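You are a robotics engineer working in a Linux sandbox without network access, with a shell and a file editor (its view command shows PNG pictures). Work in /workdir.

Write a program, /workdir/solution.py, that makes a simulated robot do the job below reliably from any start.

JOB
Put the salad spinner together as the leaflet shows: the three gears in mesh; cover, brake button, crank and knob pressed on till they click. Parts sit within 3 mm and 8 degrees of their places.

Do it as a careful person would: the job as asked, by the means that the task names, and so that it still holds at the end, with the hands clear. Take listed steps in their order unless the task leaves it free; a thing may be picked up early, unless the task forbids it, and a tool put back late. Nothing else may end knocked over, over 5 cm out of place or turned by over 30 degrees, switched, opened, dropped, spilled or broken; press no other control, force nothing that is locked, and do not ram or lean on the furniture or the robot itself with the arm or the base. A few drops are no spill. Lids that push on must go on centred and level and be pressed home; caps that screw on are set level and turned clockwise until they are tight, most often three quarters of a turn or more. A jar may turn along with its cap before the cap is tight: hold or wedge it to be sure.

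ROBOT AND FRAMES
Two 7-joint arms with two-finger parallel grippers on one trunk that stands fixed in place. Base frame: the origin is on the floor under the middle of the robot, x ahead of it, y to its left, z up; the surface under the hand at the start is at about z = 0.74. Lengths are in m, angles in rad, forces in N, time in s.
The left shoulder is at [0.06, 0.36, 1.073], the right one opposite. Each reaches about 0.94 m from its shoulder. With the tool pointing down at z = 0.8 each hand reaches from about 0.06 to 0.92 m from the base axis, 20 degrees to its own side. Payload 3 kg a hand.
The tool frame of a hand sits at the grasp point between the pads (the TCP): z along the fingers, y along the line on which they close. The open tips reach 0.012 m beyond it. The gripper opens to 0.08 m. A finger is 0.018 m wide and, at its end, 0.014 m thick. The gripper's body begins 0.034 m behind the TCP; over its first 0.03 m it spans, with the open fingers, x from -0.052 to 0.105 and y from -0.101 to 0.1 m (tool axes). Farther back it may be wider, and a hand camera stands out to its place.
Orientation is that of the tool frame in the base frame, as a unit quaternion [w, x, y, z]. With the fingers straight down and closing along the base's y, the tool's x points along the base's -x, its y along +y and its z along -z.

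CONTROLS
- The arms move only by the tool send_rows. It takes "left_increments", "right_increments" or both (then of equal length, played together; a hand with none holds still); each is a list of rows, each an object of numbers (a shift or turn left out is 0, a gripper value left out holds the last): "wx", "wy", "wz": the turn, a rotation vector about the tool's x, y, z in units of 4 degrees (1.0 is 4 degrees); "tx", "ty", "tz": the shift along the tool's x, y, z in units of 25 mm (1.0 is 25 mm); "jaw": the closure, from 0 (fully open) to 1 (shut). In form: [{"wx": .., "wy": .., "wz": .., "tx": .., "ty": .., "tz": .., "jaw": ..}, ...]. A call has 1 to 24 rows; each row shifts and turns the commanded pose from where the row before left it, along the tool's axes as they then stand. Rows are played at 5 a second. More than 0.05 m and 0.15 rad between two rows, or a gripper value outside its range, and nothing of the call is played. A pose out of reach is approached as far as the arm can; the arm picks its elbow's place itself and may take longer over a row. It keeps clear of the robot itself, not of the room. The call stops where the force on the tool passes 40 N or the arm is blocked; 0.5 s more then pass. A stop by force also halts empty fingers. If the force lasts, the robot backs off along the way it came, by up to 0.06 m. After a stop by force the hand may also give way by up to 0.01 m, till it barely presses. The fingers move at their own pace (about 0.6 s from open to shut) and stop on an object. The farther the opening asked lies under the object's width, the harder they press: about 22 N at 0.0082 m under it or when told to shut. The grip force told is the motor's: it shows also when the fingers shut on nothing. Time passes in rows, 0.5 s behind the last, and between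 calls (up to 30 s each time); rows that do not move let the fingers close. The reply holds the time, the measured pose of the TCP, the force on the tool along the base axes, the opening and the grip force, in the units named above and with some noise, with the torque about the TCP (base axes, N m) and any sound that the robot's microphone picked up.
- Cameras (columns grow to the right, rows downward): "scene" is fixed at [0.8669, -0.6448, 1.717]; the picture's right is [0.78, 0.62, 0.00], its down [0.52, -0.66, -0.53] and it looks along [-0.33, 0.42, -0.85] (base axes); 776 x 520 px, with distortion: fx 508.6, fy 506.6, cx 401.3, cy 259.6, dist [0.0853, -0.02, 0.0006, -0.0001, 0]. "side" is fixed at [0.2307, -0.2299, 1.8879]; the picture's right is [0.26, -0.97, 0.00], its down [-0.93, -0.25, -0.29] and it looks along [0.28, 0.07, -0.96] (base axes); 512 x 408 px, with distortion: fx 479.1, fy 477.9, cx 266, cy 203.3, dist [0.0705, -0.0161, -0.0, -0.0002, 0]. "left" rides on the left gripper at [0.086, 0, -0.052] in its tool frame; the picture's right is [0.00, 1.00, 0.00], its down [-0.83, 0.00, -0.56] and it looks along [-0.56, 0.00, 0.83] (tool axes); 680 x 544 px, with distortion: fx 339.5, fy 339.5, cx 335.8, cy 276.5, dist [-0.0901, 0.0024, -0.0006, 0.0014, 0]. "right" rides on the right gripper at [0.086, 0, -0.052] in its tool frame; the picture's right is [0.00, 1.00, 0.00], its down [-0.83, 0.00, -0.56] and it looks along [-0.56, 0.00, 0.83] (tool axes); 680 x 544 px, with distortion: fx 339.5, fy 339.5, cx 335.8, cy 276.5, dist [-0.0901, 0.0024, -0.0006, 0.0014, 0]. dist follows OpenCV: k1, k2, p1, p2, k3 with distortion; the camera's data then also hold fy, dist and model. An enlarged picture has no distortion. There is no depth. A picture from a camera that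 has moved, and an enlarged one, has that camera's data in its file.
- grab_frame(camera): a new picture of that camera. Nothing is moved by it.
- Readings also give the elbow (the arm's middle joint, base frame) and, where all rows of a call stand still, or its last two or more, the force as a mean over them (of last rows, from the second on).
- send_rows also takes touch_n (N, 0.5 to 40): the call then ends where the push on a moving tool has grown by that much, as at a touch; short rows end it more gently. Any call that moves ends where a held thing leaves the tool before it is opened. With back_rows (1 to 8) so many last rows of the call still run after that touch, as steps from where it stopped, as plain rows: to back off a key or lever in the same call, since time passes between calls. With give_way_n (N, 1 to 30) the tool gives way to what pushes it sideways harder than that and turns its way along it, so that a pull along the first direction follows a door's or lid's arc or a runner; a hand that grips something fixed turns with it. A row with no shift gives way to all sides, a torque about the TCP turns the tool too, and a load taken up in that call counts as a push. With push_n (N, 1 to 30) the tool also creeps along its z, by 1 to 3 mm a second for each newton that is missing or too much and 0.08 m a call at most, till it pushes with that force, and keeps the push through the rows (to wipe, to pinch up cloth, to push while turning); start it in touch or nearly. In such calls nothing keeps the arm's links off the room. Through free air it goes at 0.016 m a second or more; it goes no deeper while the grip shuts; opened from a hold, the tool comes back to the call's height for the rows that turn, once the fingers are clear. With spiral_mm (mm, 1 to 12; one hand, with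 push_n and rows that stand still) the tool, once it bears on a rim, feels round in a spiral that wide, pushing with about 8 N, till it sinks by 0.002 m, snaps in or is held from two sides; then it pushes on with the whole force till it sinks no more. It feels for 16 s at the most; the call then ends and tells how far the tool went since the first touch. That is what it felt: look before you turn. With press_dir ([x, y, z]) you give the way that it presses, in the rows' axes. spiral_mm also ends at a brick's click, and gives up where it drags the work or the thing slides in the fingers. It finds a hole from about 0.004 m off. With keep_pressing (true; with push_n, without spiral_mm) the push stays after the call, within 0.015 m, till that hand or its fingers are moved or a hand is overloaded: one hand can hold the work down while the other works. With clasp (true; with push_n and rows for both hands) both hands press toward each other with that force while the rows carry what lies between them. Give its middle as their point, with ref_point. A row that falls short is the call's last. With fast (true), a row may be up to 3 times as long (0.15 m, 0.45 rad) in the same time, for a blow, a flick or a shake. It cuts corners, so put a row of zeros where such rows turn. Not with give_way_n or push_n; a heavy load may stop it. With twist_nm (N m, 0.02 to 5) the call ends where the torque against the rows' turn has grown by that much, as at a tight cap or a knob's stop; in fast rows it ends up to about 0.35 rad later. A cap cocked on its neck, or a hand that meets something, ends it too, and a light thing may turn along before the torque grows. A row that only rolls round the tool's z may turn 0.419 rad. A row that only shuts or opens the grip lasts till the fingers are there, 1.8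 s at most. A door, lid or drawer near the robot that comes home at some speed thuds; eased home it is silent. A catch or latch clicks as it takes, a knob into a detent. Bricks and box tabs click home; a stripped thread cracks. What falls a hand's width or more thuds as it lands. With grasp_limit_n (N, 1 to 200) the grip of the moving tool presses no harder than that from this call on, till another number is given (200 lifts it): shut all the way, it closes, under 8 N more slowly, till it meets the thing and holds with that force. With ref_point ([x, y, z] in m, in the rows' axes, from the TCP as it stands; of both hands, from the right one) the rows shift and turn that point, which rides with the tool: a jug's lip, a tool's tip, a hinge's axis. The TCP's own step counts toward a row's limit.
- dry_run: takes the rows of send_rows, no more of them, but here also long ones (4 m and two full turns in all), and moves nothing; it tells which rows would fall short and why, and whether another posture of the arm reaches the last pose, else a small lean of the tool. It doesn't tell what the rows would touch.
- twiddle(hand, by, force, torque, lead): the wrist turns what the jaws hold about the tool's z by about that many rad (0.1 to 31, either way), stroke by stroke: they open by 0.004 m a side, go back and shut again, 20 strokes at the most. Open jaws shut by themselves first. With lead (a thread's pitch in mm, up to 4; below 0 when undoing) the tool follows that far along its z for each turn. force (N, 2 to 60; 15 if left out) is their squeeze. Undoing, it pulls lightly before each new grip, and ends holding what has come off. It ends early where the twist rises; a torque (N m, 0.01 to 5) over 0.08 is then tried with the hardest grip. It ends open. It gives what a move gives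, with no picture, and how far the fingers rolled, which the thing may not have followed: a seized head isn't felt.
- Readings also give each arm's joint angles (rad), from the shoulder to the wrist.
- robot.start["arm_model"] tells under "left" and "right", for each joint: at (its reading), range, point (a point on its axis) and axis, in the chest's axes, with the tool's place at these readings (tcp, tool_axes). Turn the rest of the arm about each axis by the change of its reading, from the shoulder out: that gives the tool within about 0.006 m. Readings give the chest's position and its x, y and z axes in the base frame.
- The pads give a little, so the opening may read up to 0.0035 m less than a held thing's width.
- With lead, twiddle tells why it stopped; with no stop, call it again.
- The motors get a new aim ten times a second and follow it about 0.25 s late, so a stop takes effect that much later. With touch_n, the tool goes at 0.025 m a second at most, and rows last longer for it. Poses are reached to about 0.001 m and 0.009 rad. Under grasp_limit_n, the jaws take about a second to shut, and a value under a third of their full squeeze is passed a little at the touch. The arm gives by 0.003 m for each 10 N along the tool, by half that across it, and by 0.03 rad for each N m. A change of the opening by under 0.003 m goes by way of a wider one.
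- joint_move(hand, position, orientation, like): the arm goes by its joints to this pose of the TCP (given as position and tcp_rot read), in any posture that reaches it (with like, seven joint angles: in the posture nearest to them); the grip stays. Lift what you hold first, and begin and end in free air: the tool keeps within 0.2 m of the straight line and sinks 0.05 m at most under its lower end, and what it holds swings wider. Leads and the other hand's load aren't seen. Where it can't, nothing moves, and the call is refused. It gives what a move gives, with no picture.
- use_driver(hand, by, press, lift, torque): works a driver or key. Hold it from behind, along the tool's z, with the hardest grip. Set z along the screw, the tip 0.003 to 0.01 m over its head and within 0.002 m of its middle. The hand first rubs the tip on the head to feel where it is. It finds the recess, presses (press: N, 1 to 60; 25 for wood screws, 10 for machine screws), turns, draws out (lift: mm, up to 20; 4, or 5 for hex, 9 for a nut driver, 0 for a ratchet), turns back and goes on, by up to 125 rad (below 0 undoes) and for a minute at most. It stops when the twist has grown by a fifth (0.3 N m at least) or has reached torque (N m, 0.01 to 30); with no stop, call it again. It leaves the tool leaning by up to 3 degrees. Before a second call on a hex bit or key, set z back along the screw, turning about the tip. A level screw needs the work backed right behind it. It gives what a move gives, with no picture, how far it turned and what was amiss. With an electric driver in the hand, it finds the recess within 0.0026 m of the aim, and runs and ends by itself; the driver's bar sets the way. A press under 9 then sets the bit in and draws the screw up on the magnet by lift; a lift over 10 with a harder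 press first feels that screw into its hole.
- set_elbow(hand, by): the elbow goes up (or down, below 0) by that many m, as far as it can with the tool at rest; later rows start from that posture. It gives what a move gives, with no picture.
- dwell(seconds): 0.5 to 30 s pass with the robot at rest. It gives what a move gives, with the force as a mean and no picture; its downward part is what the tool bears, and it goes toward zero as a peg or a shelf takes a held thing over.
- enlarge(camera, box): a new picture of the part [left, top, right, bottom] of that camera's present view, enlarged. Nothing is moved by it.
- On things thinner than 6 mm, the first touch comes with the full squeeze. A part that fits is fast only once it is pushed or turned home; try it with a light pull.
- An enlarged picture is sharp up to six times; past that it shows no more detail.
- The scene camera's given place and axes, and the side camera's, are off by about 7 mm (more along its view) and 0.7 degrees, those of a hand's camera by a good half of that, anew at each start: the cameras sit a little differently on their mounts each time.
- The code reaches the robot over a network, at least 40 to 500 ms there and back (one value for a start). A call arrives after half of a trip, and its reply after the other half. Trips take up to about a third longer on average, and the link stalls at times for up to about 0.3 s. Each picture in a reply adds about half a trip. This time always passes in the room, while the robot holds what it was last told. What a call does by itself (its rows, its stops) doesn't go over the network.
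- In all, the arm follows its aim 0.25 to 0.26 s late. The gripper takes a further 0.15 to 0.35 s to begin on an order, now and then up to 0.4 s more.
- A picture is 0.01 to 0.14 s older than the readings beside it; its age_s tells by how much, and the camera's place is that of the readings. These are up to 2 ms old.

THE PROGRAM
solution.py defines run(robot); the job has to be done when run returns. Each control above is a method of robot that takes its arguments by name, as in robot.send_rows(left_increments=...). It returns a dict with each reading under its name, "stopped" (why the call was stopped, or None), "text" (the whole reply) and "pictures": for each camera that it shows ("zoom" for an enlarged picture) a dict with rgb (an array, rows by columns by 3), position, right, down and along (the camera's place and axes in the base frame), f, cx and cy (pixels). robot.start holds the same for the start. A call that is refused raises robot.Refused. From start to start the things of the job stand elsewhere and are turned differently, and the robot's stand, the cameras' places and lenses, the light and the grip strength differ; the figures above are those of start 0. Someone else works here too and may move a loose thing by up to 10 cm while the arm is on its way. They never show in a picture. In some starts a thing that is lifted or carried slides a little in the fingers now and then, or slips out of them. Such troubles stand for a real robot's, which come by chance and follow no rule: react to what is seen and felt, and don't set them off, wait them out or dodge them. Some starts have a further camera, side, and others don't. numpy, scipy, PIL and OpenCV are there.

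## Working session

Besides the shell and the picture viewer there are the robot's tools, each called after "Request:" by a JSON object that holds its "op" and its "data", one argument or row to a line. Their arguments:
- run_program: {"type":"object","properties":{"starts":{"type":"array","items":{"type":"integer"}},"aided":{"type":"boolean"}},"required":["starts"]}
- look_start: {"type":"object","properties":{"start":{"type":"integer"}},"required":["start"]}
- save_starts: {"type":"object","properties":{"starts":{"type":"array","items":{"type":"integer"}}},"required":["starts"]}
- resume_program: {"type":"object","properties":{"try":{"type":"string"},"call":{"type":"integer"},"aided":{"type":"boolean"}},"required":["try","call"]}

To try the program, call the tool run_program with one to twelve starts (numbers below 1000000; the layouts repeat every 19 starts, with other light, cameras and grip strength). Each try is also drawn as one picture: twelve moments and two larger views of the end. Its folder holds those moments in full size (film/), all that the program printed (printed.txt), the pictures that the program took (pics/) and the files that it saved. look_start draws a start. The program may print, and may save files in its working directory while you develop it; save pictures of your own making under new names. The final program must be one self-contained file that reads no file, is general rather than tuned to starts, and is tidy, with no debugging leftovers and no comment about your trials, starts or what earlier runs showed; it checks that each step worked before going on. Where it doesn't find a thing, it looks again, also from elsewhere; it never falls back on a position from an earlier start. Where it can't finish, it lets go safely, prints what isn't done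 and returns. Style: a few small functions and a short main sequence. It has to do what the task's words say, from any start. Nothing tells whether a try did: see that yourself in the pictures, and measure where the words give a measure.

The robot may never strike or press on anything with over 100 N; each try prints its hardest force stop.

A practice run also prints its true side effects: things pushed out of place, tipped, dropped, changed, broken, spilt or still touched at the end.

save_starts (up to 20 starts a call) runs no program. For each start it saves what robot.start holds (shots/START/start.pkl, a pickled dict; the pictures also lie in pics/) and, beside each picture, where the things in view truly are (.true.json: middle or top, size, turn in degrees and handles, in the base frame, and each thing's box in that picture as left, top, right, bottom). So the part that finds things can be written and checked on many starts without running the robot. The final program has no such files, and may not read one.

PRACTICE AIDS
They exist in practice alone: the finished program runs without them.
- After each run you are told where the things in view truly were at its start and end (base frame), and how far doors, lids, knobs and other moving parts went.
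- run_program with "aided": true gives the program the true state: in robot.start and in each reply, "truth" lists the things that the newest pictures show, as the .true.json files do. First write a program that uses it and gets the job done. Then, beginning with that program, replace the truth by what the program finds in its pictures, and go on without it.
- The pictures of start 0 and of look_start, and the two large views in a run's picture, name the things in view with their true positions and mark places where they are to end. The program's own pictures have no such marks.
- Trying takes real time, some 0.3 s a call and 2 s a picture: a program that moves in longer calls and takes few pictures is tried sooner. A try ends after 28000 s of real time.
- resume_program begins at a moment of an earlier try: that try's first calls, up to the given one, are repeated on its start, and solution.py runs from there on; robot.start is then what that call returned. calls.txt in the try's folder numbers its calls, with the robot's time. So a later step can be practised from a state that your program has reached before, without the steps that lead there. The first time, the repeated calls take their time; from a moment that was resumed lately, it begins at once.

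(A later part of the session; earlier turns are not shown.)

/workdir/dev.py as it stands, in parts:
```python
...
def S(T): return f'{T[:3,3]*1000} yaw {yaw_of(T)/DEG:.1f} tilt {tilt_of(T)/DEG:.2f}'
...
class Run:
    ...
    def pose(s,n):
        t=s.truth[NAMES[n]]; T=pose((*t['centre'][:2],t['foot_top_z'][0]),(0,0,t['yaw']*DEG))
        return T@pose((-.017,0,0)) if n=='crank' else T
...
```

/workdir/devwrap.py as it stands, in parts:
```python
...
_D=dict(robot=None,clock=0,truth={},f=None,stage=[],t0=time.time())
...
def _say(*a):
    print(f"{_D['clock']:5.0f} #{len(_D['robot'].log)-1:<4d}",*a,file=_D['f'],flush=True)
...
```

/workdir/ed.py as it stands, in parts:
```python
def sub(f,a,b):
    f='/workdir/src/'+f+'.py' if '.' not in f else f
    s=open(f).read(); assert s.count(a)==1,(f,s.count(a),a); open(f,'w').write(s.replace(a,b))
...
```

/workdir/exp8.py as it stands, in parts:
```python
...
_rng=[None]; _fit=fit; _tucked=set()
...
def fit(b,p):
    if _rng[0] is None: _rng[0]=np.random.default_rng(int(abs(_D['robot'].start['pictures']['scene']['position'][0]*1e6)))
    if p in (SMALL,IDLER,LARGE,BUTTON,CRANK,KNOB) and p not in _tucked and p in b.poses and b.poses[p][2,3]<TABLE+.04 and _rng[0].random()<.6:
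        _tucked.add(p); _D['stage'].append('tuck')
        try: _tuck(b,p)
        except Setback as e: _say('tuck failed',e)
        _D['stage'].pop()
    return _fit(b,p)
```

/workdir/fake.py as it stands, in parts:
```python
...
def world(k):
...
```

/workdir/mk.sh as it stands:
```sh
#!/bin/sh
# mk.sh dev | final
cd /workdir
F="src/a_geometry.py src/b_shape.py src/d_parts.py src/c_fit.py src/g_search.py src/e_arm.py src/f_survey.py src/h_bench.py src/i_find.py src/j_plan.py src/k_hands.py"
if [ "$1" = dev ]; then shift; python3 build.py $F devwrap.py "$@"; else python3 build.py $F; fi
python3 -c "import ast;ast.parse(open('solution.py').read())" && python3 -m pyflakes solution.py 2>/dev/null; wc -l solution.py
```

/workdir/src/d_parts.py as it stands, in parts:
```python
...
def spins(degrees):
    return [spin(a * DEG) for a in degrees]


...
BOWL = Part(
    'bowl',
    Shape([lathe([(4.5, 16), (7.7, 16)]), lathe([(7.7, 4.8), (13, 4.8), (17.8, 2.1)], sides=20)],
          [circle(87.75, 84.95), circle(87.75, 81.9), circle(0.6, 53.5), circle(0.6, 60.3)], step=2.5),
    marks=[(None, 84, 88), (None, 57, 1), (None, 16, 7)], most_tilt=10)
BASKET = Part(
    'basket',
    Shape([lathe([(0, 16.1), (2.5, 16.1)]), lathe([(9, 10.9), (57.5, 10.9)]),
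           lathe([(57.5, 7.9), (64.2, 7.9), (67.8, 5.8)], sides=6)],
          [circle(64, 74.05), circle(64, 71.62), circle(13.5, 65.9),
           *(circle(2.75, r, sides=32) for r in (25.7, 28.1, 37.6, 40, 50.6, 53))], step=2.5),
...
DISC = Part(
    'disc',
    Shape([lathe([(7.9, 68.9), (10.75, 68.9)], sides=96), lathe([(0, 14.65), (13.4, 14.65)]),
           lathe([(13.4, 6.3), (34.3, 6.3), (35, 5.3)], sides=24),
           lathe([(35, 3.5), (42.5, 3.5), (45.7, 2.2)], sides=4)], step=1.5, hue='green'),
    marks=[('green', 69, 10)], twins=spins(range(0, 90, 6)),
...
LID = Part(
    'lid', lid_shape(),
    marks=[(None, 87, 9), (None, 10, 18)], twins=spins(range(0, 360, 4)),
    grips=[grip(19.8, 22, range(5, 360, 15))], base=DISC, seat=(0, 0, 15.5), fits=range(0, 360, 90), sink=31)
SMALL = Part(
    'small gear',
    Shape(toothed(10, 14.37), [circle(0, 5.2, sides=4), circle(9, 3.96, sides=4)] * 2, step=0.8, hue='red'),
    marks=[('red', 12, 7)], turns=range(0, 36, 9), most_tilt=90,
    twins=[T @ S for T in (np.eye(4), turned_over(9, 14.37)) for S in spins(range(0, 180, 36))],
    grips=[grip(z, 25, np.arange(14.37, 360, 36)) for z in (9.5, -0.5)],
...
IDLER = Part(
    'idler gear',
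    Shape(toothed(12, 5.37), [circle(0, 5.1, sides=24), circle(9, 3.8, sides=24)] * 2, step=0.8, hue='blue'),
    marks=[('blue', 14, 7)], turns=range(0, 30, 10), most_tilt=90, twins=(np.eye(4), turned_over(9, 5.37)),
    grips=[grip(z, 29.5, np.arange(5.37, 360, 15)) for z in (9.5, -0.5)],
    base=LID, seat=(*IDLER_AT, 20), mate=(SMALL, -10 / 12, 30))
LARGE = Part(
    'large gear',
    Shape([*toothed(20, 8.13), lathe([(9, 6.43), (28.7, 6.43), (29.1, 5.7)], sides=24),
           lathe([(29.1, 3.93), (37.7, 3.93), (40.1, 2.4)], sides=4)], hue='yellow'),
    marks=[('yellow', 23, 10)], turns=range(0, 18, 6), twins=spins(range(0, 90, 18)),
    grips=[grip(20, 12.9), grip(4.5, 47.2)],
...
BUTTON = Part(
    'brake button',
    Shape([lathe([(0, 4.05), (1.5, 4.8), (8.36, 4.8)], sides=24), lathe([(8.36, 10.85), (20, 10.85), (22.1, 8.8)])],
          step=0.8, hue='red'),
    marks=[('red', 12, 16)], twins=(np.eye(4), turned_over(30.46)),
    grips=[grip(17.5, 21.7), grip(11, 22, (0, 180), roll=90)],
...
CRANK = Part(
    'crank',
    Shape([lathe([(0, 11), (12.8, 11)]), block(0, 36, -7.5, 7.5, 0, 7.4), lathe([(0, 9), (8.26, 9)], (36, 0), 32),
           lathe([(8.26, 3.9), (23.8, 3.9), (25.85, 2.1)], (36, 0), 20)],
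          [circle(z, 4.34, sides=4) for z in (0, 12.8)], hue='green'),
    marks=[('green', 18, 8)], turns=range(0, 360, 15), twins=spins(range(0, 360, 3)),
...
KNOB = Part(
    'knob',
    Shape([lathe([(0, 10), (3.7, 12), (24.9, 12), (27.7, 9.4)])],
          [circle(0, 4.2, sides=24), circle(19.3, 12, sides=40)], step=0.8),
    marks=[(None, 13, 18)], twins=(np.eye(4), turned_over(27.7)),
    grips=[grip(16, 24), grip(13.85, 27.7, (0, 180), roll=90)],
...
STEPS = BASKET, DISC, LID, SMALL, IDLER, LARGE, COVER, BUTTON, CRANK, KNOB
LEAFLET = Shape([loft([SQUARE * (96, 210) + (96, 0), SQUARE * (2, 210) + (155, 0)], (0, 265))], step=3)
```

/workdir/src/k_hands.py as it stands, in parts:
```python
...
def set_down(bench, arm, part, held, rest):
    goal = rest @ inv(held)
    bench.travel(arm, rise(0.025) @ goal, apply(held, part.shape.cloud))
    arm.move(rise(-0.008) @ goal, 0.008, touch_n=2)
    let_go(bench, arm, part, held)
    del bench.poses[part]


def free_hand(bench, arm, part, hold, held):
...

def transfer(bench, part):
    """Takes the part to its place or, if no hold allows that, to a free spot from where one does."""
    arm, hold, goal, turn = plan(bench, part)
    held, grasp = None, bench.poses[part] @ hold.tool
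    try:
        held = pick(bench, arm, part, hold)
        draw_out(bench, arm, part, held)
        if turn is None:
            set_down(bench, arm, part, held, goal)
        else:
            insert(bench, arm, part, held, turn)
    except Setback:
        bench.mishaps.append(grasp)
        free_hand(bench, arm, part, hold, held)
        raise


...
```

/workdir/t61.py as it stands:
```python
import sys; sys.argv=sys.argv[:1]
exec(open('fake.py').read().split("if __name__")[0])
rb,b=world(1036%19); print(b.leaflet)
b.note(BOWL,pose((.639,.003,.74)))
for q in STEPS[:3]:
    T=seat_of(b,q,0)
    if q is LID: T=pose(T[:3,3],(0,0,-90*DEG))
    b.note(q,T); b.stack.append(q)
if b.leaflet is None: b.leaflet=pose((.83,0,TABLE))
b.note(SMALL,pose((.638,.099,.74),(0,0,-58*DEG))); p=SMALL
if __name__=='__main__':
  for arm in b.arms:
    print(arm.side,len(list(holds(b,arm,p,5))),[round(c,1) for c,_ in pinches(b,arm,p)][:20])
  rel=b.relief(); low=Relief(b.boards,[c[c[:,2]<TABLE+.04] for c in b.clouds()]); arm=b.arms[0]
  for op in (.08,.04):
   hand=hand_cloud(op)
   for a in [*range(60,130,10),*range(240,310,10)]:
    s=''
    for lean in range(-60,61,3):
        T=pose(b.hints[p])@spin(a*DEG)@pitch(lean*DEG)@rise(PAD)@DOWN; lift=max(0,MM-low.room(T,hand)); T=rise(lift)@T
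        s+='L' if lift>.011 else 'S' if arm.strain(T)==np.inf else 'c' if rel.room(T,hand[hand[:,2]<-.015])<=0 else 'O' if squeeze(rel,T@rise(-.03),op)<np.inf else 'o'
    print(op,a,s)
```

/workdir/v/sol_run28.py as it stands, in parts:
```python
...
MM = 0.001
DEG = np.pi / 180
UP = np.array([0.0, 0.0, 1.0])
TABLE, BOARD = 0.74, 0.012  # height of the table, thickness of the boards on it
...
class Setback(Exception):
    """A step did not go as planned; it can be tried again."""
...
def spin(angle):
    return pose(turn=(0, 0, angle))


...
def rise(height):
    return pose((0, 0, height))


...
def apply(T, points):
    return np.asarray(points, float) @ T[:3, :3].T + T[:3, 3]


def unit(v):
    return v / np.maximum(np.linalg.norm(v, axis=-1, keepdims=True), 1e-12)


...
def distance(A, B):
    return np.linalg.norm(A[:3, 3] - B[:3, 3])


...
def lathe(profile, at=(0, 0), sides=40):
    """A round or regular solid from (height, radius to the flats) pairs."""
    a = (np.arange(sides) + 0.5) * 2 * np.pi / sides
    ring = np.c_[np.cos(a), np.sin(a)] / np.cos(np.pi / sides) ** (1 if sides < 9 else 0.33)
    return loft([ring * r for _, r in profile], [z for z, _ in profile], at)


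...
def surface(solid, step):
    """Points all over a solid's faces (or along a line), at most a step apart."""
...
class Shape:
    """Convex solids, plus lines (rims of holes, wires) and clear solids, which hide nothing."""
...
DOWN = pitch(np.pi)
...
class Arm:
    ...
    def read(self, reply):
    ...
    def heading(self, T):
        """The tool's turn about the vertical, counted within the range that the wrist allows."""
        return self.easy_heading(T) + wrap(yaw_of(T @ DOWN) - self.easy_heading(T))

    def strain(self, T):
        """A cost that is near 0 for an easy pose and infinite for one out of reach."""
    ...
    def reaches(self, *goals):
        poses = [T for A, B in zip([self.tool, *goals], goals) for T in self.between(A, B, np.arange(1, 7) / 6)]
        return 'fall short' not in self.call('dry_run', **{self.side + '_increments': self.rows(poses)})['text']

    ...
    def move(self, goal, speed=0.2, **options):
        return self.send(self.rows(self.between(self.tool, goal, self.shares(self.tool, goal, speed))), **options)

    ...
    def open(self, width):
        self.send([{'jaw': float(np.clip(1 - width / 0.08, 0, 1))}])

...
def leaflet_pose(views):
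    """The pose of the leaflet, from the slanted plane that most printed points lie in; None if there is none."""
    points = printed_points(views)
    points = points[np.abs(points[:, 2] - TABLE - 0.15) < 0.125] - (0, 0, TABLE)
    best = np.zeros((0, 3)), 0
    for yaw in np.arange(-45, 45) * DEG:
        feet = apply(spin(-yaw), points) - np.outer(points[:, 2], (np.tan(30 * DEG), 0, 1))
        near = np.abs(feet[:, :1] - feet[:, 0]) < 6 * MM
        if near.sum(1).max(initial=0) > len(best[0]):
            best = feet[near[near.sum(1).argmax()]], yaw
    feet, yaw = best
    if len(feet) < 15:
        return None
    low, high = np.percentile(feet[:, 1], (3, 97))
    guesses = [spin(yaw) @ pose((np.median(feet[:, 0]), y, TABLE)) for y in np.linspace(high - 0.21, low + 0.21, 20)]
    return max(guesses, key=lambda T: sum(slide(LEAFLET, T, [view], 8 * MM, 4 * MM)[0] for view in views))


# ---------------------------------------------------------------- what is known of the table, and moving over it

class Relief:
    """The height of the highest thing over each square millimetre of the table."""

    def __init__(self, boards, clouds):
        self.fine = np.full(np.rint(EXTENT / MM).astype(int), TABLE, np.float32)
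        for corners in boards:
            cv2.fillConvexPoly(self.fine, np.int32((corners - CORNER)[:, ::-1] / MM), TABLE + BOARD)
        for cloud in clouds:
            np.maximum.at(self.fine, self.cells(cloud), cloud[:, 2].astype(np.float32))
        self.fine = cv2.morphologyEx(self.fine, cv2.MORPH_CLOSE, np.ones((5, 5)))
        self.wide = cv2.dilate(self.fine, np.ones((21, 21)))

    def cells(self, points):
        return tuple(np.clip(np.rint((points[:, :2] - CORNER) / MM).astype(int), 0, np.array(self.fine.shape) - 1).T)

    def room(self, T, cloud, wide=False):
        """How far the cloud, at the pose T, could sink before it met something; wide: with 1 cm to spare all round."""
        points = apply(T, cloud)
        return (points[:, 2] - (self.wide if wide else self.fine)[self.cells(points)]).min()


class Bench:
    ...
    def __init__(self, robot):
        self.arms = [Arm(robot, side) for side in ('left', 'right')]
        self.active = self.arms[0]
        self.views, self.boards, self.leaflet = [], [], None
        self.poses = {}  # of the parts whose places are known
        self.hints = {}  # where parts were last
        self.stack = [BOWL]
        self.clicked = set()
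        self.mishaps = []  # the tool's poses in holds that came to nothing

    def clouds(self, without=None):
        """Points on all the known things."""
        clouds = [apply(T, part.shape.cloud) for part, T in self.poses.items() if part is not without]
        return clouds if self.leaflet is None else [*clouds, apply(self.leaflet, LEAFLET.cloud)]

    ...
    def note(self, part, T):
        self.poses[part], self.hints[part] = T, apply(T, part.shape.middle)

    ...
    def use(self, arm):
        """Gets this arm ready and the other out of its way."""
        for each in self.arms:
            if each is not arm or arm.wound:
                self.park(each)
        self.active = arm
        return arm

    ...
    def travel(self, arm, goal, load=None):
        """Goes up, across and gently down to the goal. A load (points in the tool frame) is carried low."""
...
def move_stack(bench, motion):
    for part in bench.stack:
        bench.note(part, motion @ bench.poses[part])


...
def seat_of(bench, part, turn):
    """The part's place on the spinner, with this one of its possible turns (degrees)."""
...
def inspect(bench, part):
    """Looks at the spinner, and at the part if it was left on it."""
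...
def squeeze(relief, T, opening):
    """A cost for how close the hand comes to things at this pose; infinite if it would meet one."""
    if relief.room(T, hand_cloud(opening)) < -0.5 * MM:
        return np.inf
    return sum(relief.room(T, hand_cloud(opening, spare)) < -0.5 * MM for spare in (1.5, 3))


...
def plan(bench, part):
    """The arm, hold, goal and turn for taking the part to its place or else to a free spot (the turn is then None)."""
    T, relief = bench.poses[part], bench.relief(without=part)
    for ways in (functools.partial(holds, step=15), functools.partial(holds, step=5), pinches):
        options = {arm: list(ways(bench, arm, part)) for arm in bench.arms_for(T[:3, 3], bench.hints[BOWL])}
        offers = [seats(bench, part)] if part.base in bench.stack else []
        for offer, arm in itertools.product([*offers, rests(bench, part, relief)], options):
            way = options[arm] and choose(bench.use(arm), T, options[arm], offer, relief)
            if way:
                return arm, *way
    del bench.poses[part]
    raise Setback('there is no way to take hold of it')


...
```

```bash
cd /workdir && grep -n "without" src/*.py devwrap.py fake.py t51.py t54.py exp6.py exp8.py | cut -c1-200; cat fake.py | head -60; cat t51.py; cat t54.py; cat ed.py
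```

```text
src/f_survey.py:20:    """A map of how much each place looks like a patch of this hue or, without a hue, like a ring."""
src/h_bench.py:37:    def clouds(self, without=None):
src/h_bench.py:39:        clouds = [apply(T, part.shape.cloud) for part, T in self.poses.items() if part is not without]
src/h_bench.py:42:    def relief(self, without=None):
src/h_bench.py:43:        return Relief(self.boards, self.clouds(without))
src/h_bench.py:102:        relief, views = self.relief(without=target), []
src/i_find.py:26:    clutter = np.concatenate([np.zeros((0, 3)), *bench.clouds(without=part)])[::3]
src/j_plan.py:136:    T, relief = bench.poses[part], bench.relief(without=part)
t51.py:17:    del b.poses[p]; rel=b.relief(without=None)
# kinematic fake robot for smoke tests of the planner (no pictures)
exec(open('dev.py').read())
import json
SHAPES={p.name:p for p in (BOWL,*STEPS)}
class Fake:
    Refused=RuntimeError
    def __init__(s,k):
        s.start=pickle.load(open(f'shots/{k}/start.pkl','rb')); s.state=dict(s.start); s.n=0
    def joint_move(s,**k): return dict(s.state)
    def dry_run(s,**k): return {'text':'ok'}
    def send_rows(s,**k):
        side='left' if 'left_increments' in k else 'right'; w,x,y,z=s.state[side+'_tcp_rot']
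        T=pose(s.state[side+'_position'],Rotation.from_quat([x,y,z,w]).as_rotvec())
        for r in k[side+'_increments']:
            t=np.array([r.get('t'+c,0) for c in 'xyz'])*.025; w=np.array([r.get('w'+c,0) for c in 'xyz'])*4*DEG
            assert np.linalg.norm(t)<.05 and np.linalg.norm(w)<.15,(t,w)
            T=T@pose(t,w); s.n+=1
            if 'jaw' in r: s.state[side+'_opening']=.08*(1-r['jaw'])
        x,y,z,w=Rotation.from_matrix(T[:3,:3]).as_quat(); s.state[side+'_position']=T[:3,3]; s.state[side+'_tcp_rot']=[w,x,y,z]
        return dict(s.state)
Arm.picture=lambda s,p,r: type('V',(),dict(T=s.tool@MOUNT))
def world(k):
    rb=Fake(k); b=Bench(rb); tr={}
    for f in glob.glob(f'shots/{k}/**/*.true.json',recursive=True):
        j=json.load(open(f)); j=j['things'] if isinstance(j,dict) and 'things' in j else j
        for t in j: tr[t['name'],round(t['centre'][1],2)]=t
    for (n,_),t in tr.items():
        T=pose((*t['centre'][:2],t['foot_top_z'][0]),(0,0,t['yaw']*DEG))
        if n=='prep board': b.boards.append(apply(T,np.c_[SQUARE*(.168,.131),[0]*4])[:,:2])
        elif 'leaflet' in n: b.leaflet=T@spin(np.pi/2)@pose((-.099,0,0))
        else:
            p=next(p for p in SHAPES.values() if NAMES.get(p.name,p.name)==n)
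            if t['tilt']>3: T[2,3]=.752
            b.note(p,T@pose((-.017,0,0)) if p is CRANK else T)
    return rb,b
if __name__=='__main__':
  for k in map(int,sys.argv[1:]):
    rb,b=world(k); s=f'{k}:'; t=time.time()
    for p in STEPS:
        try:
            arm,h,g,turn=plan(b,p)
            if turn is None:
                s+=f' {p.name} RELAY {g[:2,3]}'; b.note(p,g); arm,h,g,turn=plan(b,p)
            assert turn is not None
        except (Setback,AssertionError): s+=' FAIL'; b.note(p,seat_of(b,p,0)); b.stack.append(p); continue
        T=b.poses[p]; s+=f' {p.name[:3]}:{arm.side[0]}{tilt_of(h.tool@DOWN)/DEG:.0f}/{h.tool[2,3]*1000-3.5-p.grips[0][0][2,3]*1000:.0f}'
        b.travel(arm,rise(.035)@T@h.tool); arm.move(T@h.tool); del b.poses[p]; arm.open(h.width)
        b.travel(arm,rise((p.sink+25)*MM)@g@h.tool,apply(inv(h.tool),p.shape.cloud)); b.note(p,g); 
        b.look(arm,b.hints[p],.07,p); b.stack.append(p)
    print(s,rb.n//5,'s','%.0f'%(time.time()-t),flush=True)
import sys; a=sys.argv[1:]; sys.argv=sys.argv[:1]
exec(open('fake.py').read().split("if __name__")[0])
rng=np.random.default_rng(int(a[0])); rows=[]
REST={SMALL:(0,180,90),IDLER:(0,180,90),LARGE:(0,48+90),BUTTON:(0,180,98),CRANK:(0,90,164),KNOB:(0,90,180)}
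for it in range(int(a[1])):
    k=rng.integers(19); p=list(REST)[it%6]; rb,b=world(k)
    if b.leaflet is None: b.leaflet=pose((b.hints[BOWL][0]+.19,b.hints[BOWL][1],TABLE))
    for q in STEPS[:STEPS.index(p)]:
        T=seat_of(b,q,0)
        if q is LID: T=pose(T[:3,3],(0,0,rng.uniform(-120,-60)*DEG))
        b.note(q,T); b.stack.append(q)
    tilt=rng.choice(REST[p]); side=rng.uniform(60,300); d=rng.uniform(0,.05)
    T=spin(rng.uniform(0,6.3))@pose(turn=(tilt*DEG,0,0) if p is not CRANK or tilt==90 else (0,tilt*DEG,0))@pose(-p.shape.middle)
    c=apply(T,p.shape.cloud); h=c[:,2]-c[:,2].min(); u=spin(side*DEG)[:3,0]; r=.06
    while (np.linalg.norm((c+r*u)[:,:2],axis=1)<.0603+np.minimum(h*.55,.012+h*.15)).any(): r+=.001
    r+=d; T=pose((*(b.hints[BOWL]+r*u)[:2],TABLE-c[:,2].min()))@T
    del b.poses[p]; rel=b.relief(without=None)
    fl=Relief(b.boards,[apply(P,q.shape.cloud) for q,P in b.poses.items() if q not in b.stack]); H=fl.fine[fl.cells(apply(T,p.shape.cloud))]
    if H.max()-H.min()>.001: continue
    T=rise(H.max()-TABLE)@T; b.note(p,T)
    t=time.time()
    try: arm,hd,g,turn=plan(b,p); res='pinch' if hd.rough else 'hold'; x='lean %.0f'%(tilt_of(T@hd.tool@DOWN)/DEG)
    except Setback:
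        res='NONE'; b.note(p,T); x=str([(len(list(holds(b,arm,p,5))),sum(c<np.inf for c,_ in pinches(b,arm,p))) for arm in b.arms])+' spots %d'%len(list(free_spots(b,p,rel)))+' near %.0f'%(1000*min(np.linalg.norm((b.hints[q]-b.hints[p])[:2]) for q in b.poses if q is not p and q not in b.stack) if p is not KNOB else 0)
    rows.append((p.name,tilt,side,r,res)); print(k,p.name,tilt,'side %.0f d %.0f'%(side,r*1000),res,x,'%.0fs'%(time.time()-t),flush=True)
import sys,re,collections
C=collections.defaultdict(collections.Counter)
for l in sys.stdin:
    m=re.search(r'\d+ (\D+) \d+ side (\d+) d (\d+) (\w+)',l); C['gear' if 'gear' in m[1] else 'late',min(110,int(m[3])//10*10)][m[4]]+=1
for k in sorted(C): print(k,dict(C[k]))
def sub(f,a,b):
    f='/workdir/src/'+f+'.py' if '.' not in f else f
    s=open(f).read(); assert s.count(a)==1,(f,s.count(a),a); open(f,'w').write(s.replace(a,b))
def between(f,a,b,new):
    f='/workdir/src/'+f+'.py' if '.' not in f else f
    s=open(f).read(); i=s.index(a); j=s.index(b,i) if b else len(s); open(f,'w').write(s[:i]+new+s[j:])
```

```bash
cd /workdir && cat devwrap.py | cut -c1-220; nproc
```

```text
# ---- dev only: tracing
import time,traceback,pickle
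np.set_printoptions(precision=1,suppress=True,linewidth=200)
_NAMES={'lid':'spinner lid','disc':'drive disc','bowl':'spinner bowl','basket':'spinner basket','cover':'gear cover','knob':'spinner knob','crank':'spinner crank'}
_D=dict(robot=None,clock=0,truth={},f=None,stage=[],t0=time.time())
def _S(T): return f'{T[:3,3]*1000} yaw {yaw_of(T)/DEG:.1f} tilt {tilt_of(T)/DEG:.1f}'
def _say(*a):
    print(f"{_D['clock']:5.0f} #{len(_D['robot'].log)-1:<4d}",*a,file=_D['f'],flush=True)
def _err(part,T):
    t=_D['truth'].get(_NAMES.get(part.name,part.name))
    return '' if t is None else f"| err {(apply(T,part.shape.middle)-t['centre'])*1000} true tilt {t['tilt']:.0f} yaw {t['yaw']:.0f}"
class _Logged:
    def __init__(s,robot):
        s._r=robot; s.start=robot.start; s.Refused=robot.Refused; s.log=[('start',{},s._strip(robot.start),None)]
    def _strip(s,r):
        q={k:v for k,v in r.items() if k!='pictures'}
        q['pictures']={c:{k:v for k,v in p.items() if k!='rgb'} for c,p in r.get('pictures',{}).items()}
        for t in r.get('truth',[]): _D['truth'][t['name']]=t
        _D['clock']=r.get('clock',_D['clock'])
        return q
    def __getattr__(s,n):
        f=getattr(s._r,n)
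        def g(**k):
            r=f(**k); s.log.append((n,k,s._strip(r),_D['stage'][-1] if _D['stage'] else None))
            if n=='dry_run' and 'fall short' in r['text']: _say('   dry:',r['text'][:150].replace('\n',' '))
            if r.get('stopped') and 'as much as was asked' not in r['stopped'] and 'left the tool' not in r['stopped']: _say('   HARDSTOP',_D['stage'][-1],r['stopped'][:160],{a:(v if not isinstance(v,list) else len(v)) f
            if r.get('heard'): _say('   HEARD',r['heard'])
            if r.get('stopped') and not _D['stage'][-1].startswith('press'): _say('   stopped in',_D['stage'][-1],':',r['stopped'][:110])
            if n=='send_rows' and _D['stage'][-1].startswith('press'):
                sd='left' if 'left_increments' in k else 'right'
                _say('   push',k.get('push_n','touch'),'off',(np.array(r[sd+'_position'])-_D['goal'][:3,3])*1000,'F',r.get(sd+'_mean force',r[sd+'_wrist_force']),'open',r[sd+'_opening'],(r['stopped'] or '')[:50])
            return r
        return g
def _wrap(name,after=None,before=None,stage=True):
    f=globals()[name]
    def g(*a,**k):
        part=next((x for x in a if isinstance(x,Part)),None)
        if stage: _D['stage'].append(name+(' '+part.name if part else ''))
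        if before: before(*a,**k)
        t=time.process_time()
        try: r=f(*a,**k)
        except (Setback,Stuck) as e:
            if name in('transfer','find','inspect','calibrate'): _say('!!',name,part and part.name,e)
            raise
        finally:
            if stage: _D['stage'].pop()
        _D['dt']=time.process_time()-t
        if after: after(r,*a,**k)
        return r
    globals()[name]=g
_FITS=[]
def _keep(kind,part,T,views,r,k): _FITS.append((kind,part.name,T,[(v.call,v.arm.side,v.arm.mount) for v in views],r,k,{p.name:P for p,P in _D['bench'].poses.items()}))
_vi=View.__init__
def _vinit(s,*a): _vi(s,*a); s.call=len(_D['robot'].log)-1
View.__init__=_vinit
_wrap('survey',lambda r,b,*a:_say('survey done'),lambda b,*a:_D.update(bench=b))
_wrap('chart',lambda r,b:_say('chart',len(b.boards),b.leaflet is not None and _S(b.leaflet)))
_wrap('calibrate',lambda r,b,a:_say('calib',a.side,(inv(MOUNT)@a.mount)[:3,3]*1000,turn_of(inv(MOUNT)@a.mount)/DEG,[(p.name,_err(p,T)) for p,T in b.poses.items()][-1]))
_wrap('search',lambda r,p,v,s:(_keep('search',p,s,v,r,{}),_say('search',p.name,v[0].arm.side[0],_S(r[0]),'q %.2f %.0fs'%(r[1],_D['dt']),_err(p,r[0]))),stage=False)
_wrap('find')
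_wrap('fit_among',lambda r,b,p,T,v,**k:(_keep('among',p,T,v,r,k),_say('  fit',p.name,len(v),'moved',(r[0][:3,3]-T[:3,3])*1000,'yaw %.1f tilt %.1f q %.2f'%(yaw_of(r[0]@inv(T))/DEG,tilt_of(r[0])/DEG,r[1]),_err(p,r[0]))),st
_wrap('choose',lambda r,arm,T,h,*a:_say('choose',arm.side,len(h),r and 'tool tilt %.0f lean %.0f head %.0f -> %s head %.0f turn %s'%(tilt_of(T@r[0].tool@DOWN)/DEG,tilt_of(r[0].tool@DOWN)/DEG,arm.heading(T@r[0].tool)/DEG,
_wrap('pick',lambda r,b,arm,p,h:_say('picked',p.name,'opening %.1f'%(arm.opening*1000),'off',(r@h.tool)[:3,3]*1000))
_pol=polish
def polish(shape,T,views,*a,**k):
    r=_pol(shape,T,views,*a,**k); _D['q']=r[1]; return r
_wrap('in_hand',lambda r,arm,p,h:_say('  in hand moved',(r[:3,3]-h[:3,3])*1000,turn_of(r@inv(h))/DEG,'q %.2f'%_D['q'],_err(p,arm.tool@r)))
_wrap('press',lambda r,*a,**k:_say('  press',r),lambda arm,p,g,**k:(_D.update(goal=g),_say('  pre off',(arm.tool[:3,3]-g[:3,3])*1000,turn_of(arm.tool@inv(g))/DEG)))
_wrap('press_on',None,lambda b,p:_say('!! press_on',p.name))
_wrap('in_place',lambda r,b,p:r and _say('in place',p.name,r,(b.poses[p][:3,3]-seat_of(b,p,0)[:3,3])*1000,'rel yaw %.1f'%(yaw_of(inv(seat_of(b,p,0))@b.poses[p])/DEG)),stage=False)
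_wrap('draw_out',lambda r,b,arm,p,h:distance(arm.tool,_D['pre'])>.002 and _say('  DRAW OUT',(arm.tool-_D['pre'])[:3,3]*1000),lambda b,arm,p,h:_D.update(pre=arm.tool))
for _n in('inspect','transfer','insert','set_down','free_hand','let_go'): _wrap(_n)
_wrap('fit',None,lambda b,p:_say('=====',p.name))
def _verdict(r):
    t={t['name']:t for t in r.dwell(seconds=1).get('truth',[])}
    if not t: return
    t={**_D['truth'],**t}; out=[]
    def P(p):
        x=t[_NAMES.get(p.name,p.name)]; return pose(x['centre'],(0,0,x['yaw']*DEG))@pose(-p.shape.middle),x['tilt']
    for p in STEPS:
        base=BOWL if p is LID else p.base; seat=(0,0,82) if p is LID else p.seat
        out.append('%s %.1f/%d'%(p.name[:3],np.linalg.norm((inv(P(base)[0])@P(p)[0])[:3,3]*1000-seat),P(p)[1]))
    y=lambda n:t[n]['yaw']
    _say('VERDICT',' '.join(out),'hex %d sq %d'%(wrap(y('drive disc')-y('spinner basket'),60),wrap(y('small gear')-y('drive disc'),90)),'sounds',[a.sounds for a in _D['bench'].arms])
_run=run
def run(robot):
    _D['f']=open('trace.txt','w'); _D['robot']=r=_Logged(robot); _D['stage'].append('main')
    try:
        _run(r); _verdict(r)
        if '_extra' in globals() and KNOB in _D['bench'].stack: _extra(r)
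    except Exception: traceback.print_exc(); traceback.print_exc(file=_D['f'])
    finally:
        _say('END real %.0f'%(time.time()-_D['t0'])); pickle.dump(r.log,open('log.pkl','wb')); pickle.dump(_FITS,open('fits.pkl','wb'))
2
```

```bash
cd /workdir && python3 - <<'E'
from ed import *
sub('h_bench','def clouds(self, without=None):','def clouds(self, without=()):')
sub('h_bench','if part is not without]','if part not in without]')
sub('h_bench','def relief(self, without=None):','def relief(self, without=()):')
sub('h_bench','self.relief(without=target)','self.relief(without=[target])')
sub('h_bench',"""        self.mishaps = []  # the tool's poses in holds that came to nothing
""","""        self.mishaps = []  # the tool's poses in holds that came to nothing
        self.slid = np.zeros(3)  # how far the spinner has been slid aside
""")
sub('i_find','bench.clouds(without=part)','bench.clouds(without=[part])')
sub('j_plan','bench.relief(without=part)','bench.relief(without=[part])')
sub('j_plan',"""    del bench.poses[part]
    raise Setback('there is no way to take hold of it')
""","""    return None


def shoves(bench, part):
    \"\"\"The ways to slide the spinner away from a part, with open fingers at its rim: (cost, arm, from, to, shift).\"\"\"
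    middle, point = bench.poses[BOWL][:3, 3], bench.hints[part]
    relief, around = bench.relief(), bench.relief(without=[part, *bench.stack])
    for turn, length in itertools.product(spins(range(0, 360, 15)), (0.02, 0.03, 0.04)):
        way, shift = turn[:3, 0], length * turn[:3, 0]
        gain = np.linalg.norm((middle + shift - point)[:2]) - np.linalg.norm((middle - point)[:2])
        if gain < 0.008 or np.linalg.norm(bench.slid + shift) > 0.042 or around.room(pose(middle + shift), WALL) < 0:
            continue
        for arm, flip in itertools.product(bench.arms, spins((0, 180))):
            touch = pose(middle - 0.0863 * way + 0.092 * UP) @ turn @ flip @ DOWN
            start, end = pose(-0.015 * way) @ touch, pose(shift) @ touch
            cost = arm.strain(start) + arm.strain(end) + squeeze(relief, start, 0.08) + squeeze(around, end, 0.08)
            if cost < np.inf and squeeze(relief, pose(-0.003 * way) @ touch, 0.08) < np.inf:
                yield cost - gain / (2 * MM), arm, start, end, shift
""")
sub('j_plan','''"""The arm, hold, goal and turn for taking the part to its place or else to a free spot (the turn is then None)."""''',
 '''"""The arm, hold, goal and turn for taking the part to its place or to a free spot (no turn); None if none does."""''')
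sub('d_parts',"LEAFLET = Shape(","WALL = surface(lathe([(1, 64), (30, 80), (80, 90)]), 4 * MM)  # the room that the bowl needs\nLEAFLET = Shape(")
sub('k_hands','''def transfer(bench, part):
    """Takes the part to its place or, if no hold allows that, to a free spot from where one does."""
    arm, hold, goal, turn = plan(bench, part)
''','''def make_room(bench, part):
    """Slides the spinner a little aside if the part lies boxed in next to it."""
    offset = bench.hints[part] - bench.poses[BOWL][:3, 3]
    if offset[2] > 0.05 or not 0.06 < np.linalg.norm(offset[:2]) < 0.17:
        return
    inspect(bench, part)
    for _, arm, start, end, shift in sorted(shoves(bench, part), key=first)[:8]:
        if bench.use(arm).reaches(rise(0.08) @ start, start, end):
            arm.open(0.08)
            bench.travel(arm, start)
            arm.move(end, 0.015, touch_n=8)
            shift = shift * max(0, 1 - distance(arm.tool, end) / np.linalg.norm(shift))
            move_stack(bench, pose(shift))
            bench.slid += shift
            arm.move(pose(-0.015 * unit((end - start)[:3, 3])) @ arm.tool, 0.03)
            return


def transfer(bench, part):
    """Takes the part to its place or, if no hold allows that, to a free spot from where one does."""
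    way = plan(bench, part)
    if way is None:
        make_room(bench, part)
        bench.poses.pop(part, None)
        raise Setback('there is no way to take hold of it')
    arm, hold, goal, turn = way
''')
sub('t51.py','without=None','')
sub('t51.py','except Setback:','except TypeError:')
sub('fake.py','except (Setback,AssertionError)','except (Setback,AssertionError,TypeError)')
E
cat dev.py; ./mk.sh dev; cat > t62.py <<'E'
import sys; a=sys.argv[1:]; sys.argv=sys.argv[:1]
exec(open(a[0]).read().split("if __name__=='__main__':\n  for arm")[0])
p=BUTTON if '57' in a[0] else SMALL
print('plan',plan(b,p))
for it in range(3):
    t=time.time(); S=sorted(shoves(b,p),key=first); print(len(S),'%.1fs'%(time.time()-t))
    for c,arm,s,e,sh in S[:5]: print('  %.1f'%c,arm.side,(sh*1000).round(),'head %.0f'%(arm.heading(s)/DEG))
    if not S: break
    move_stack(b,pose(S[0][4])); b.slid+=S[0][4]
    w=plan(b,p); print('plan',w and (w[0].side,w[1].rough,w[3]))
    if w: break
E
python3 t62.py t57.py; python3 t62.py t61.py
```

```text
import sys,pickle,os,glob,time
for f in sorted(glob.glob('/workdir/src/[a-y]_*.py'),key=lambda f:'abdcgefhijklmnopqrstuvwxyz'.index(os.path.basename(f)[0])): exec(compile(open(f).read(),f,'exec'))
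from devload import *
from mont import mont
np.set_printoptions(precision=2,suppress=True,linewidth=200)
NAMES={'lid':'spinner lid','disc':'drive disc','bowl':'spinner bowl','basket':'spinner basket','small gear':'small gear','idler gear':'idler gear','large gear':'large gear','cover':'gear cover','button':'brake button','knob':'spinner knob','crank':'spinner crank','leaflet':'spinner leaflet'}
def S(T): return f'{T[:3,3]*1000} yaw {yaw_of(T)/DEG:.1f} tilt {tilt_of(T)/DEG:.2f}'
class FakeRobot:
    def __init__(s,start): s.start=start
class Run:
    def __init__(s,d):
        s.dir=d; s.A=load_log(d); st=dict(s.A[0]['r']); st['pictures']={c:pic(s.A[0],c) for c in ('left','right')}
        s.arms={k:Arm(FakeRobot(st),k) for k in ('left','right')}
        s.truth={}
        for k,a in s.arms.items():
            vs=s.views('survey',k); a.grey=table_chroma(vs[0]) if vs else np.float32([.11,-.25])
        for e in s.A:
            for t in e['r'].get('truth',[]): s.truth.setdefault(t['name'],t)
    def view(s,i):
        e=s.A[i]; side=e['args']['camera']; j=i
        while side+'_position' not in s.A[j]['r']: j-=1
        a=s.arms[side]; a.read(s.A[j]['r']); v=View(pic(e),a); v.i=i; return v
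    def views(s,tag,side=None): return [s.view(e['i']) for e in s.A if e['tag']==tag and e['call']=='enlarge' and side in(None,e['args']['camera'])]
    def pose(s,n):
        t=s.truth[NAMES[n]]; T=pose((*t['centre'][:2],t['foot_top_z'][0]),(0,0,t['yaw']*DEG))
        return T@pose((-.017,0,0)) if n=='crank' else T
def runs(n): return sorted(glob.glob(f'/workdir/runs/{n:03d}_*'))
def overlay(view,items,r=7):
    im=view.rgb[...,::-1].copy(); im=cv2.convertScaleAbs(im,alpha=235/np.percentile(im,99.5))
    for sh,T in items:
        for u in model_edges(sh,T,view)[1]: cv2.circle(im,tuple(np.rint(u*8).astype(int)),r,(255,0,255),-1,cv2.LINE_AA,3)
    return im
1696 solution.py
[array([0.58, 0.18]), array([ 0.57, -0.39])]
plan None
57 0.3s
  -17.2 right [-28.  28.   0.] head -45
  -16.6 right [10. 39.  0.] head 75
  -16.2 right [-35.  20.   0.] head -30
  -14.9 left [10. 39.  0.] head -105
  -14.8 right [-10.  39.   0.] head -75
plan ('right', False, None)
[[ 0.98  0.17  0.    0.83]
 [-0.17  0.98  0.   -0.02]
 [ 0.    0.    1.    0.74]
 [ 0.    0.    0.    1.  ]]
plan None
97 0.4s
  -18.2 left [ 20. -35.   0.] head -60
  -18.1 right [ 20. -35.   0.] head 120
  -17.9 left [-20. -35.   0.] head -120
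  -16.7 right [-20. -35.   0.] head 60
  -15.8 left [ 28. -28.   0.] head -45
plan ('left', True, None)
```

```bash
cd /workdir && cat > t63.py <<'E'
import sys; a=sys.argv[1:]; sys.argv=sys.argv[:1]
exec(open('fake.py').read().split("if __name__")[0])
rng=np.random.default_rng(int(a[0]))
REST={SMALL:(0,180,90),IDLER:(0,180,90),LARGE:(0,48+90),BUTTON:(0,180,98),CRANK:(0,90,164),KNOB:(0,90,180)}
def scene(rng,p):
  while True:
    k=rng.integers(19); rb,b=world(k)
    if b.leaflet is None: b.leaflet=pose((b.hints[BOWL][0]+.19,b.hints[BOWL][1],TABLE))
    for q in STEPS[:STEPS.index(p)]:
        T=seat_of(b,q,0)
        if q is LID: T=pose(T[:3,3],(0,0,rng.uniform(-120,-60)*DEG))
        b.note(q,T); b.stack.append(q)
    del b.poses[p]
    fl=Relief(b.boards,[apply(P,q.shape.cloud) for q,P in b.poses.items() if q not in b.stack]+[apply(b.leaflet,LEAFLET.cloud)])
    tilt=rng.choice(REST[p]); side=rng.uniform(0,360); d=rng.uniform(0,.07)
    T=spin(rng.uniform(0,6.3))@pose(turn=(tilt*DEG,0,0) if p is not CRANK or tilt==90 else (0,tilt*DEG,0))@pose(-p.shape.middle)
    c=apply(T,p.shape.cloud); h=c[:,2]-c[:,2].min(); u=spin(side*DEG)[:3,0]; r=.06
    while (np.linalg.norm((c+r*u)[:,:2],axis=1)<.0603+np.minimum(h*.55,.012+h*.15)).any(): r+=.001
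    at=lambda r:pose((*(b.hints[BOWL]+r*u)[:2],TABLE-c[:,2].min()))@T
    top=lambda r:fl.fine[fl.cells(apply(at(r),p.shape.cloud))].max()
    if top(r)>TABLE+.001: continue
    r1=r+d
    while r<r1 and top(r+.001)<TABLE+.001: r+=.001
    b.note(p,at(r)); return k,b,tilt,side,r,r<r1
if __name__=='__main__':
  for it in range(int(a[1])):
    p=list(REST)[it%6]; k,b,tilt,side,r,edge=scene(rng,p); t=time.time(); x=''
    for n in range(3):
        w=plan(b,p)
        if w: x+=' pinch' if w[1].rough else ' hold'; break
        S=sorted(shoves(b,p),key=first)
        if not S: x+=' NONE'; break
        x+=' shove%s'%(S[0][4][:2]*1000).round(); move_stack(b,pose(S[0][4])); b.slid+=S[0][4]
    print(a[0],it,k,p.name,tilt,'side %.0f d %.0f'%(side,r*1000),'edge' if edge else '',x,'%.0fs'%(time.time()-t),flush=True)
E
(timeout 560 python3 t63.py 1 90 > o1.txt &  timeout 560 python3 t63.py 2 90 > o2.txt; wait); cat o1.txt o2.txt | wc -l; grep -h "shove\|NONE" o1.txt o2.txt
```

```text
180
1 14 16 large gear 0 side 331 d 147   shove[-28.  28.] hold 9s
1 24 10 small gear 180 side 73 d 98   shove[-20. -35.] hold 7s
1 25 13 idler gear 0 side 350 d 135   shove[-35.  20.] hold 10s
1 30 10 small gear 0 side 339 d 93   shove[-35.  20.] hold 7s
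1 33 9 brake button 98 side 75 d 103 edge  shove[-28. -28.] hold 6s
1 47 4 knob 90 side 29 d 103   shove[-35. -20.] hold 8s
1 53 11 knob 180 side 330 d 133   shove[-35.  20.] hold 7s
1 54 16 small gear 0 side 24 d 146   shove[-35. -20.] hold 6s
1 60 16 small gear 0 side 354 d 79   shove[-40.   0.] NONE 9s
1 61 9 idler gear 0 side 17 d 85   shove[-35. -20.] NONE 13s
1 70 1 crank 90 side 348 d 135   shove[-39.  10.] hold 6s
1 71 17 knob 90 side 292 d 93 edge  shove[20. 35.] pinch 14s
1 75 0 brake button 98 side 233 d 100   shove[20. 35.] hold 9s
1 86 11 large gear 0 side 333 d 90   shove[-28.  28.] hold 12s
1 89 11 knob 180 side 35 d 113   shove[-20. -35.] hold 6s
2 3 4 brake button 180 side 246 d 105 edge  shove[20. 35.] hold 16s
2 12 11 small gear 180 side 270 d 95 edge  shove[ 0. 40.] pinch 11s
2 25 9 idler gear 0 side 326 d 127   shove[-28.  28.] hold 8s
2 36 4 small gear 180 side 288 d 99 edge  shove[-20.  35.] hold 7s
2 39 10 brake button 180 side 356 d 147   shove[-40.   0.] hold 8s
2 51 0 brake button 180 side 262 d 92 edge  shove[10. 39.] hold 12s
2 60 11 small gear 180 side 249 d 102 edge  shove[10. 39.] pinch 12s
2 72 8 small gear 0 side 53 d 118 edge  shove[-20. -35.] pinch 10s
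2 81 6 brake button 180 side 16 d 126   shove[-39. -10.] hold 10s
```

```bash
cd /workdir && cat > exp9.py <<'E'
# ---- experiment: the spinner is slid aside (forced)
_plan=plan; _force=set(); _mr=make_room; _tuck0=_tuck; _fit8=fit; _early=set()
def _true(b):
    t=_D['truth'].get('spinner bowl'); return t and (np.array(t['centre'])*1000,t['tilt'],t['yaw'])
def make_room(b,p):
    _D['stage'].append('make_room'); s0=b.slid.copy(); _say('MAKE ROOM',p.name,'bowl',_true(b))
    try: _mr(b,p)
    finally:
        _D['stage'].pop(); a=b.active
        _say('ROOM MADE',a.side,(b.slid-s0)*1000,'total',b.slid*1000,'forces',[e[2].get(a.side+'_wrist_force') for e in _D['robot'].log[-3:]])
    inspect(b,p); _say('ROOM bowl',_true(b),'believed',b.hints[BOWL]*1000)
def _tuck(b,p):
    _tuck0(b,p)
    if p not in b.poses: _force.add(p)
def plan(b,p):
    if p in _force and np.linalg.norm((b.hints[p]-b.hints[BOWL])[:2])<.17: _force.discard(p); return None
    return _plan(b,p)
def fit(b,p):
    if _rng[0] is None: _rng[0]=np.random.default_rng(int(abs(_D['robot'].start['pictures']['scene']['position'][0]*1e6)))
    if p in (BASKET,DISC,LID) and p not in _early and p in b.poses and _rng[0].random()<.3:
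        _early.add(p); h=b.hints[p]; b.hints[p]=b.poses[BOWL][:3,3]+.12*spin(_rng[0].uniform(0,6.3))[:3,0]
        try: make_room(b,p)
        except Setback as e: _say('room failed',e)
        b.hints[p]=h
    return _fit8(b,p)
E
sed 's/_rng\[0\].random()<.6/_rng[0].random()<.4/' exp8.py > exp8b.py; ./mk.sh dev exp8b.py exp9.py; cat build.py
```

```text
1758 solution.py
import sys
# usage: build.py files...  (concatenates into solution.py)
open('/workdir/solution.py','w').write('\n\n\n'.join(open('/workdir/'+f).read().strip('\n') for f in sys.argv[1:])+'\n')
```

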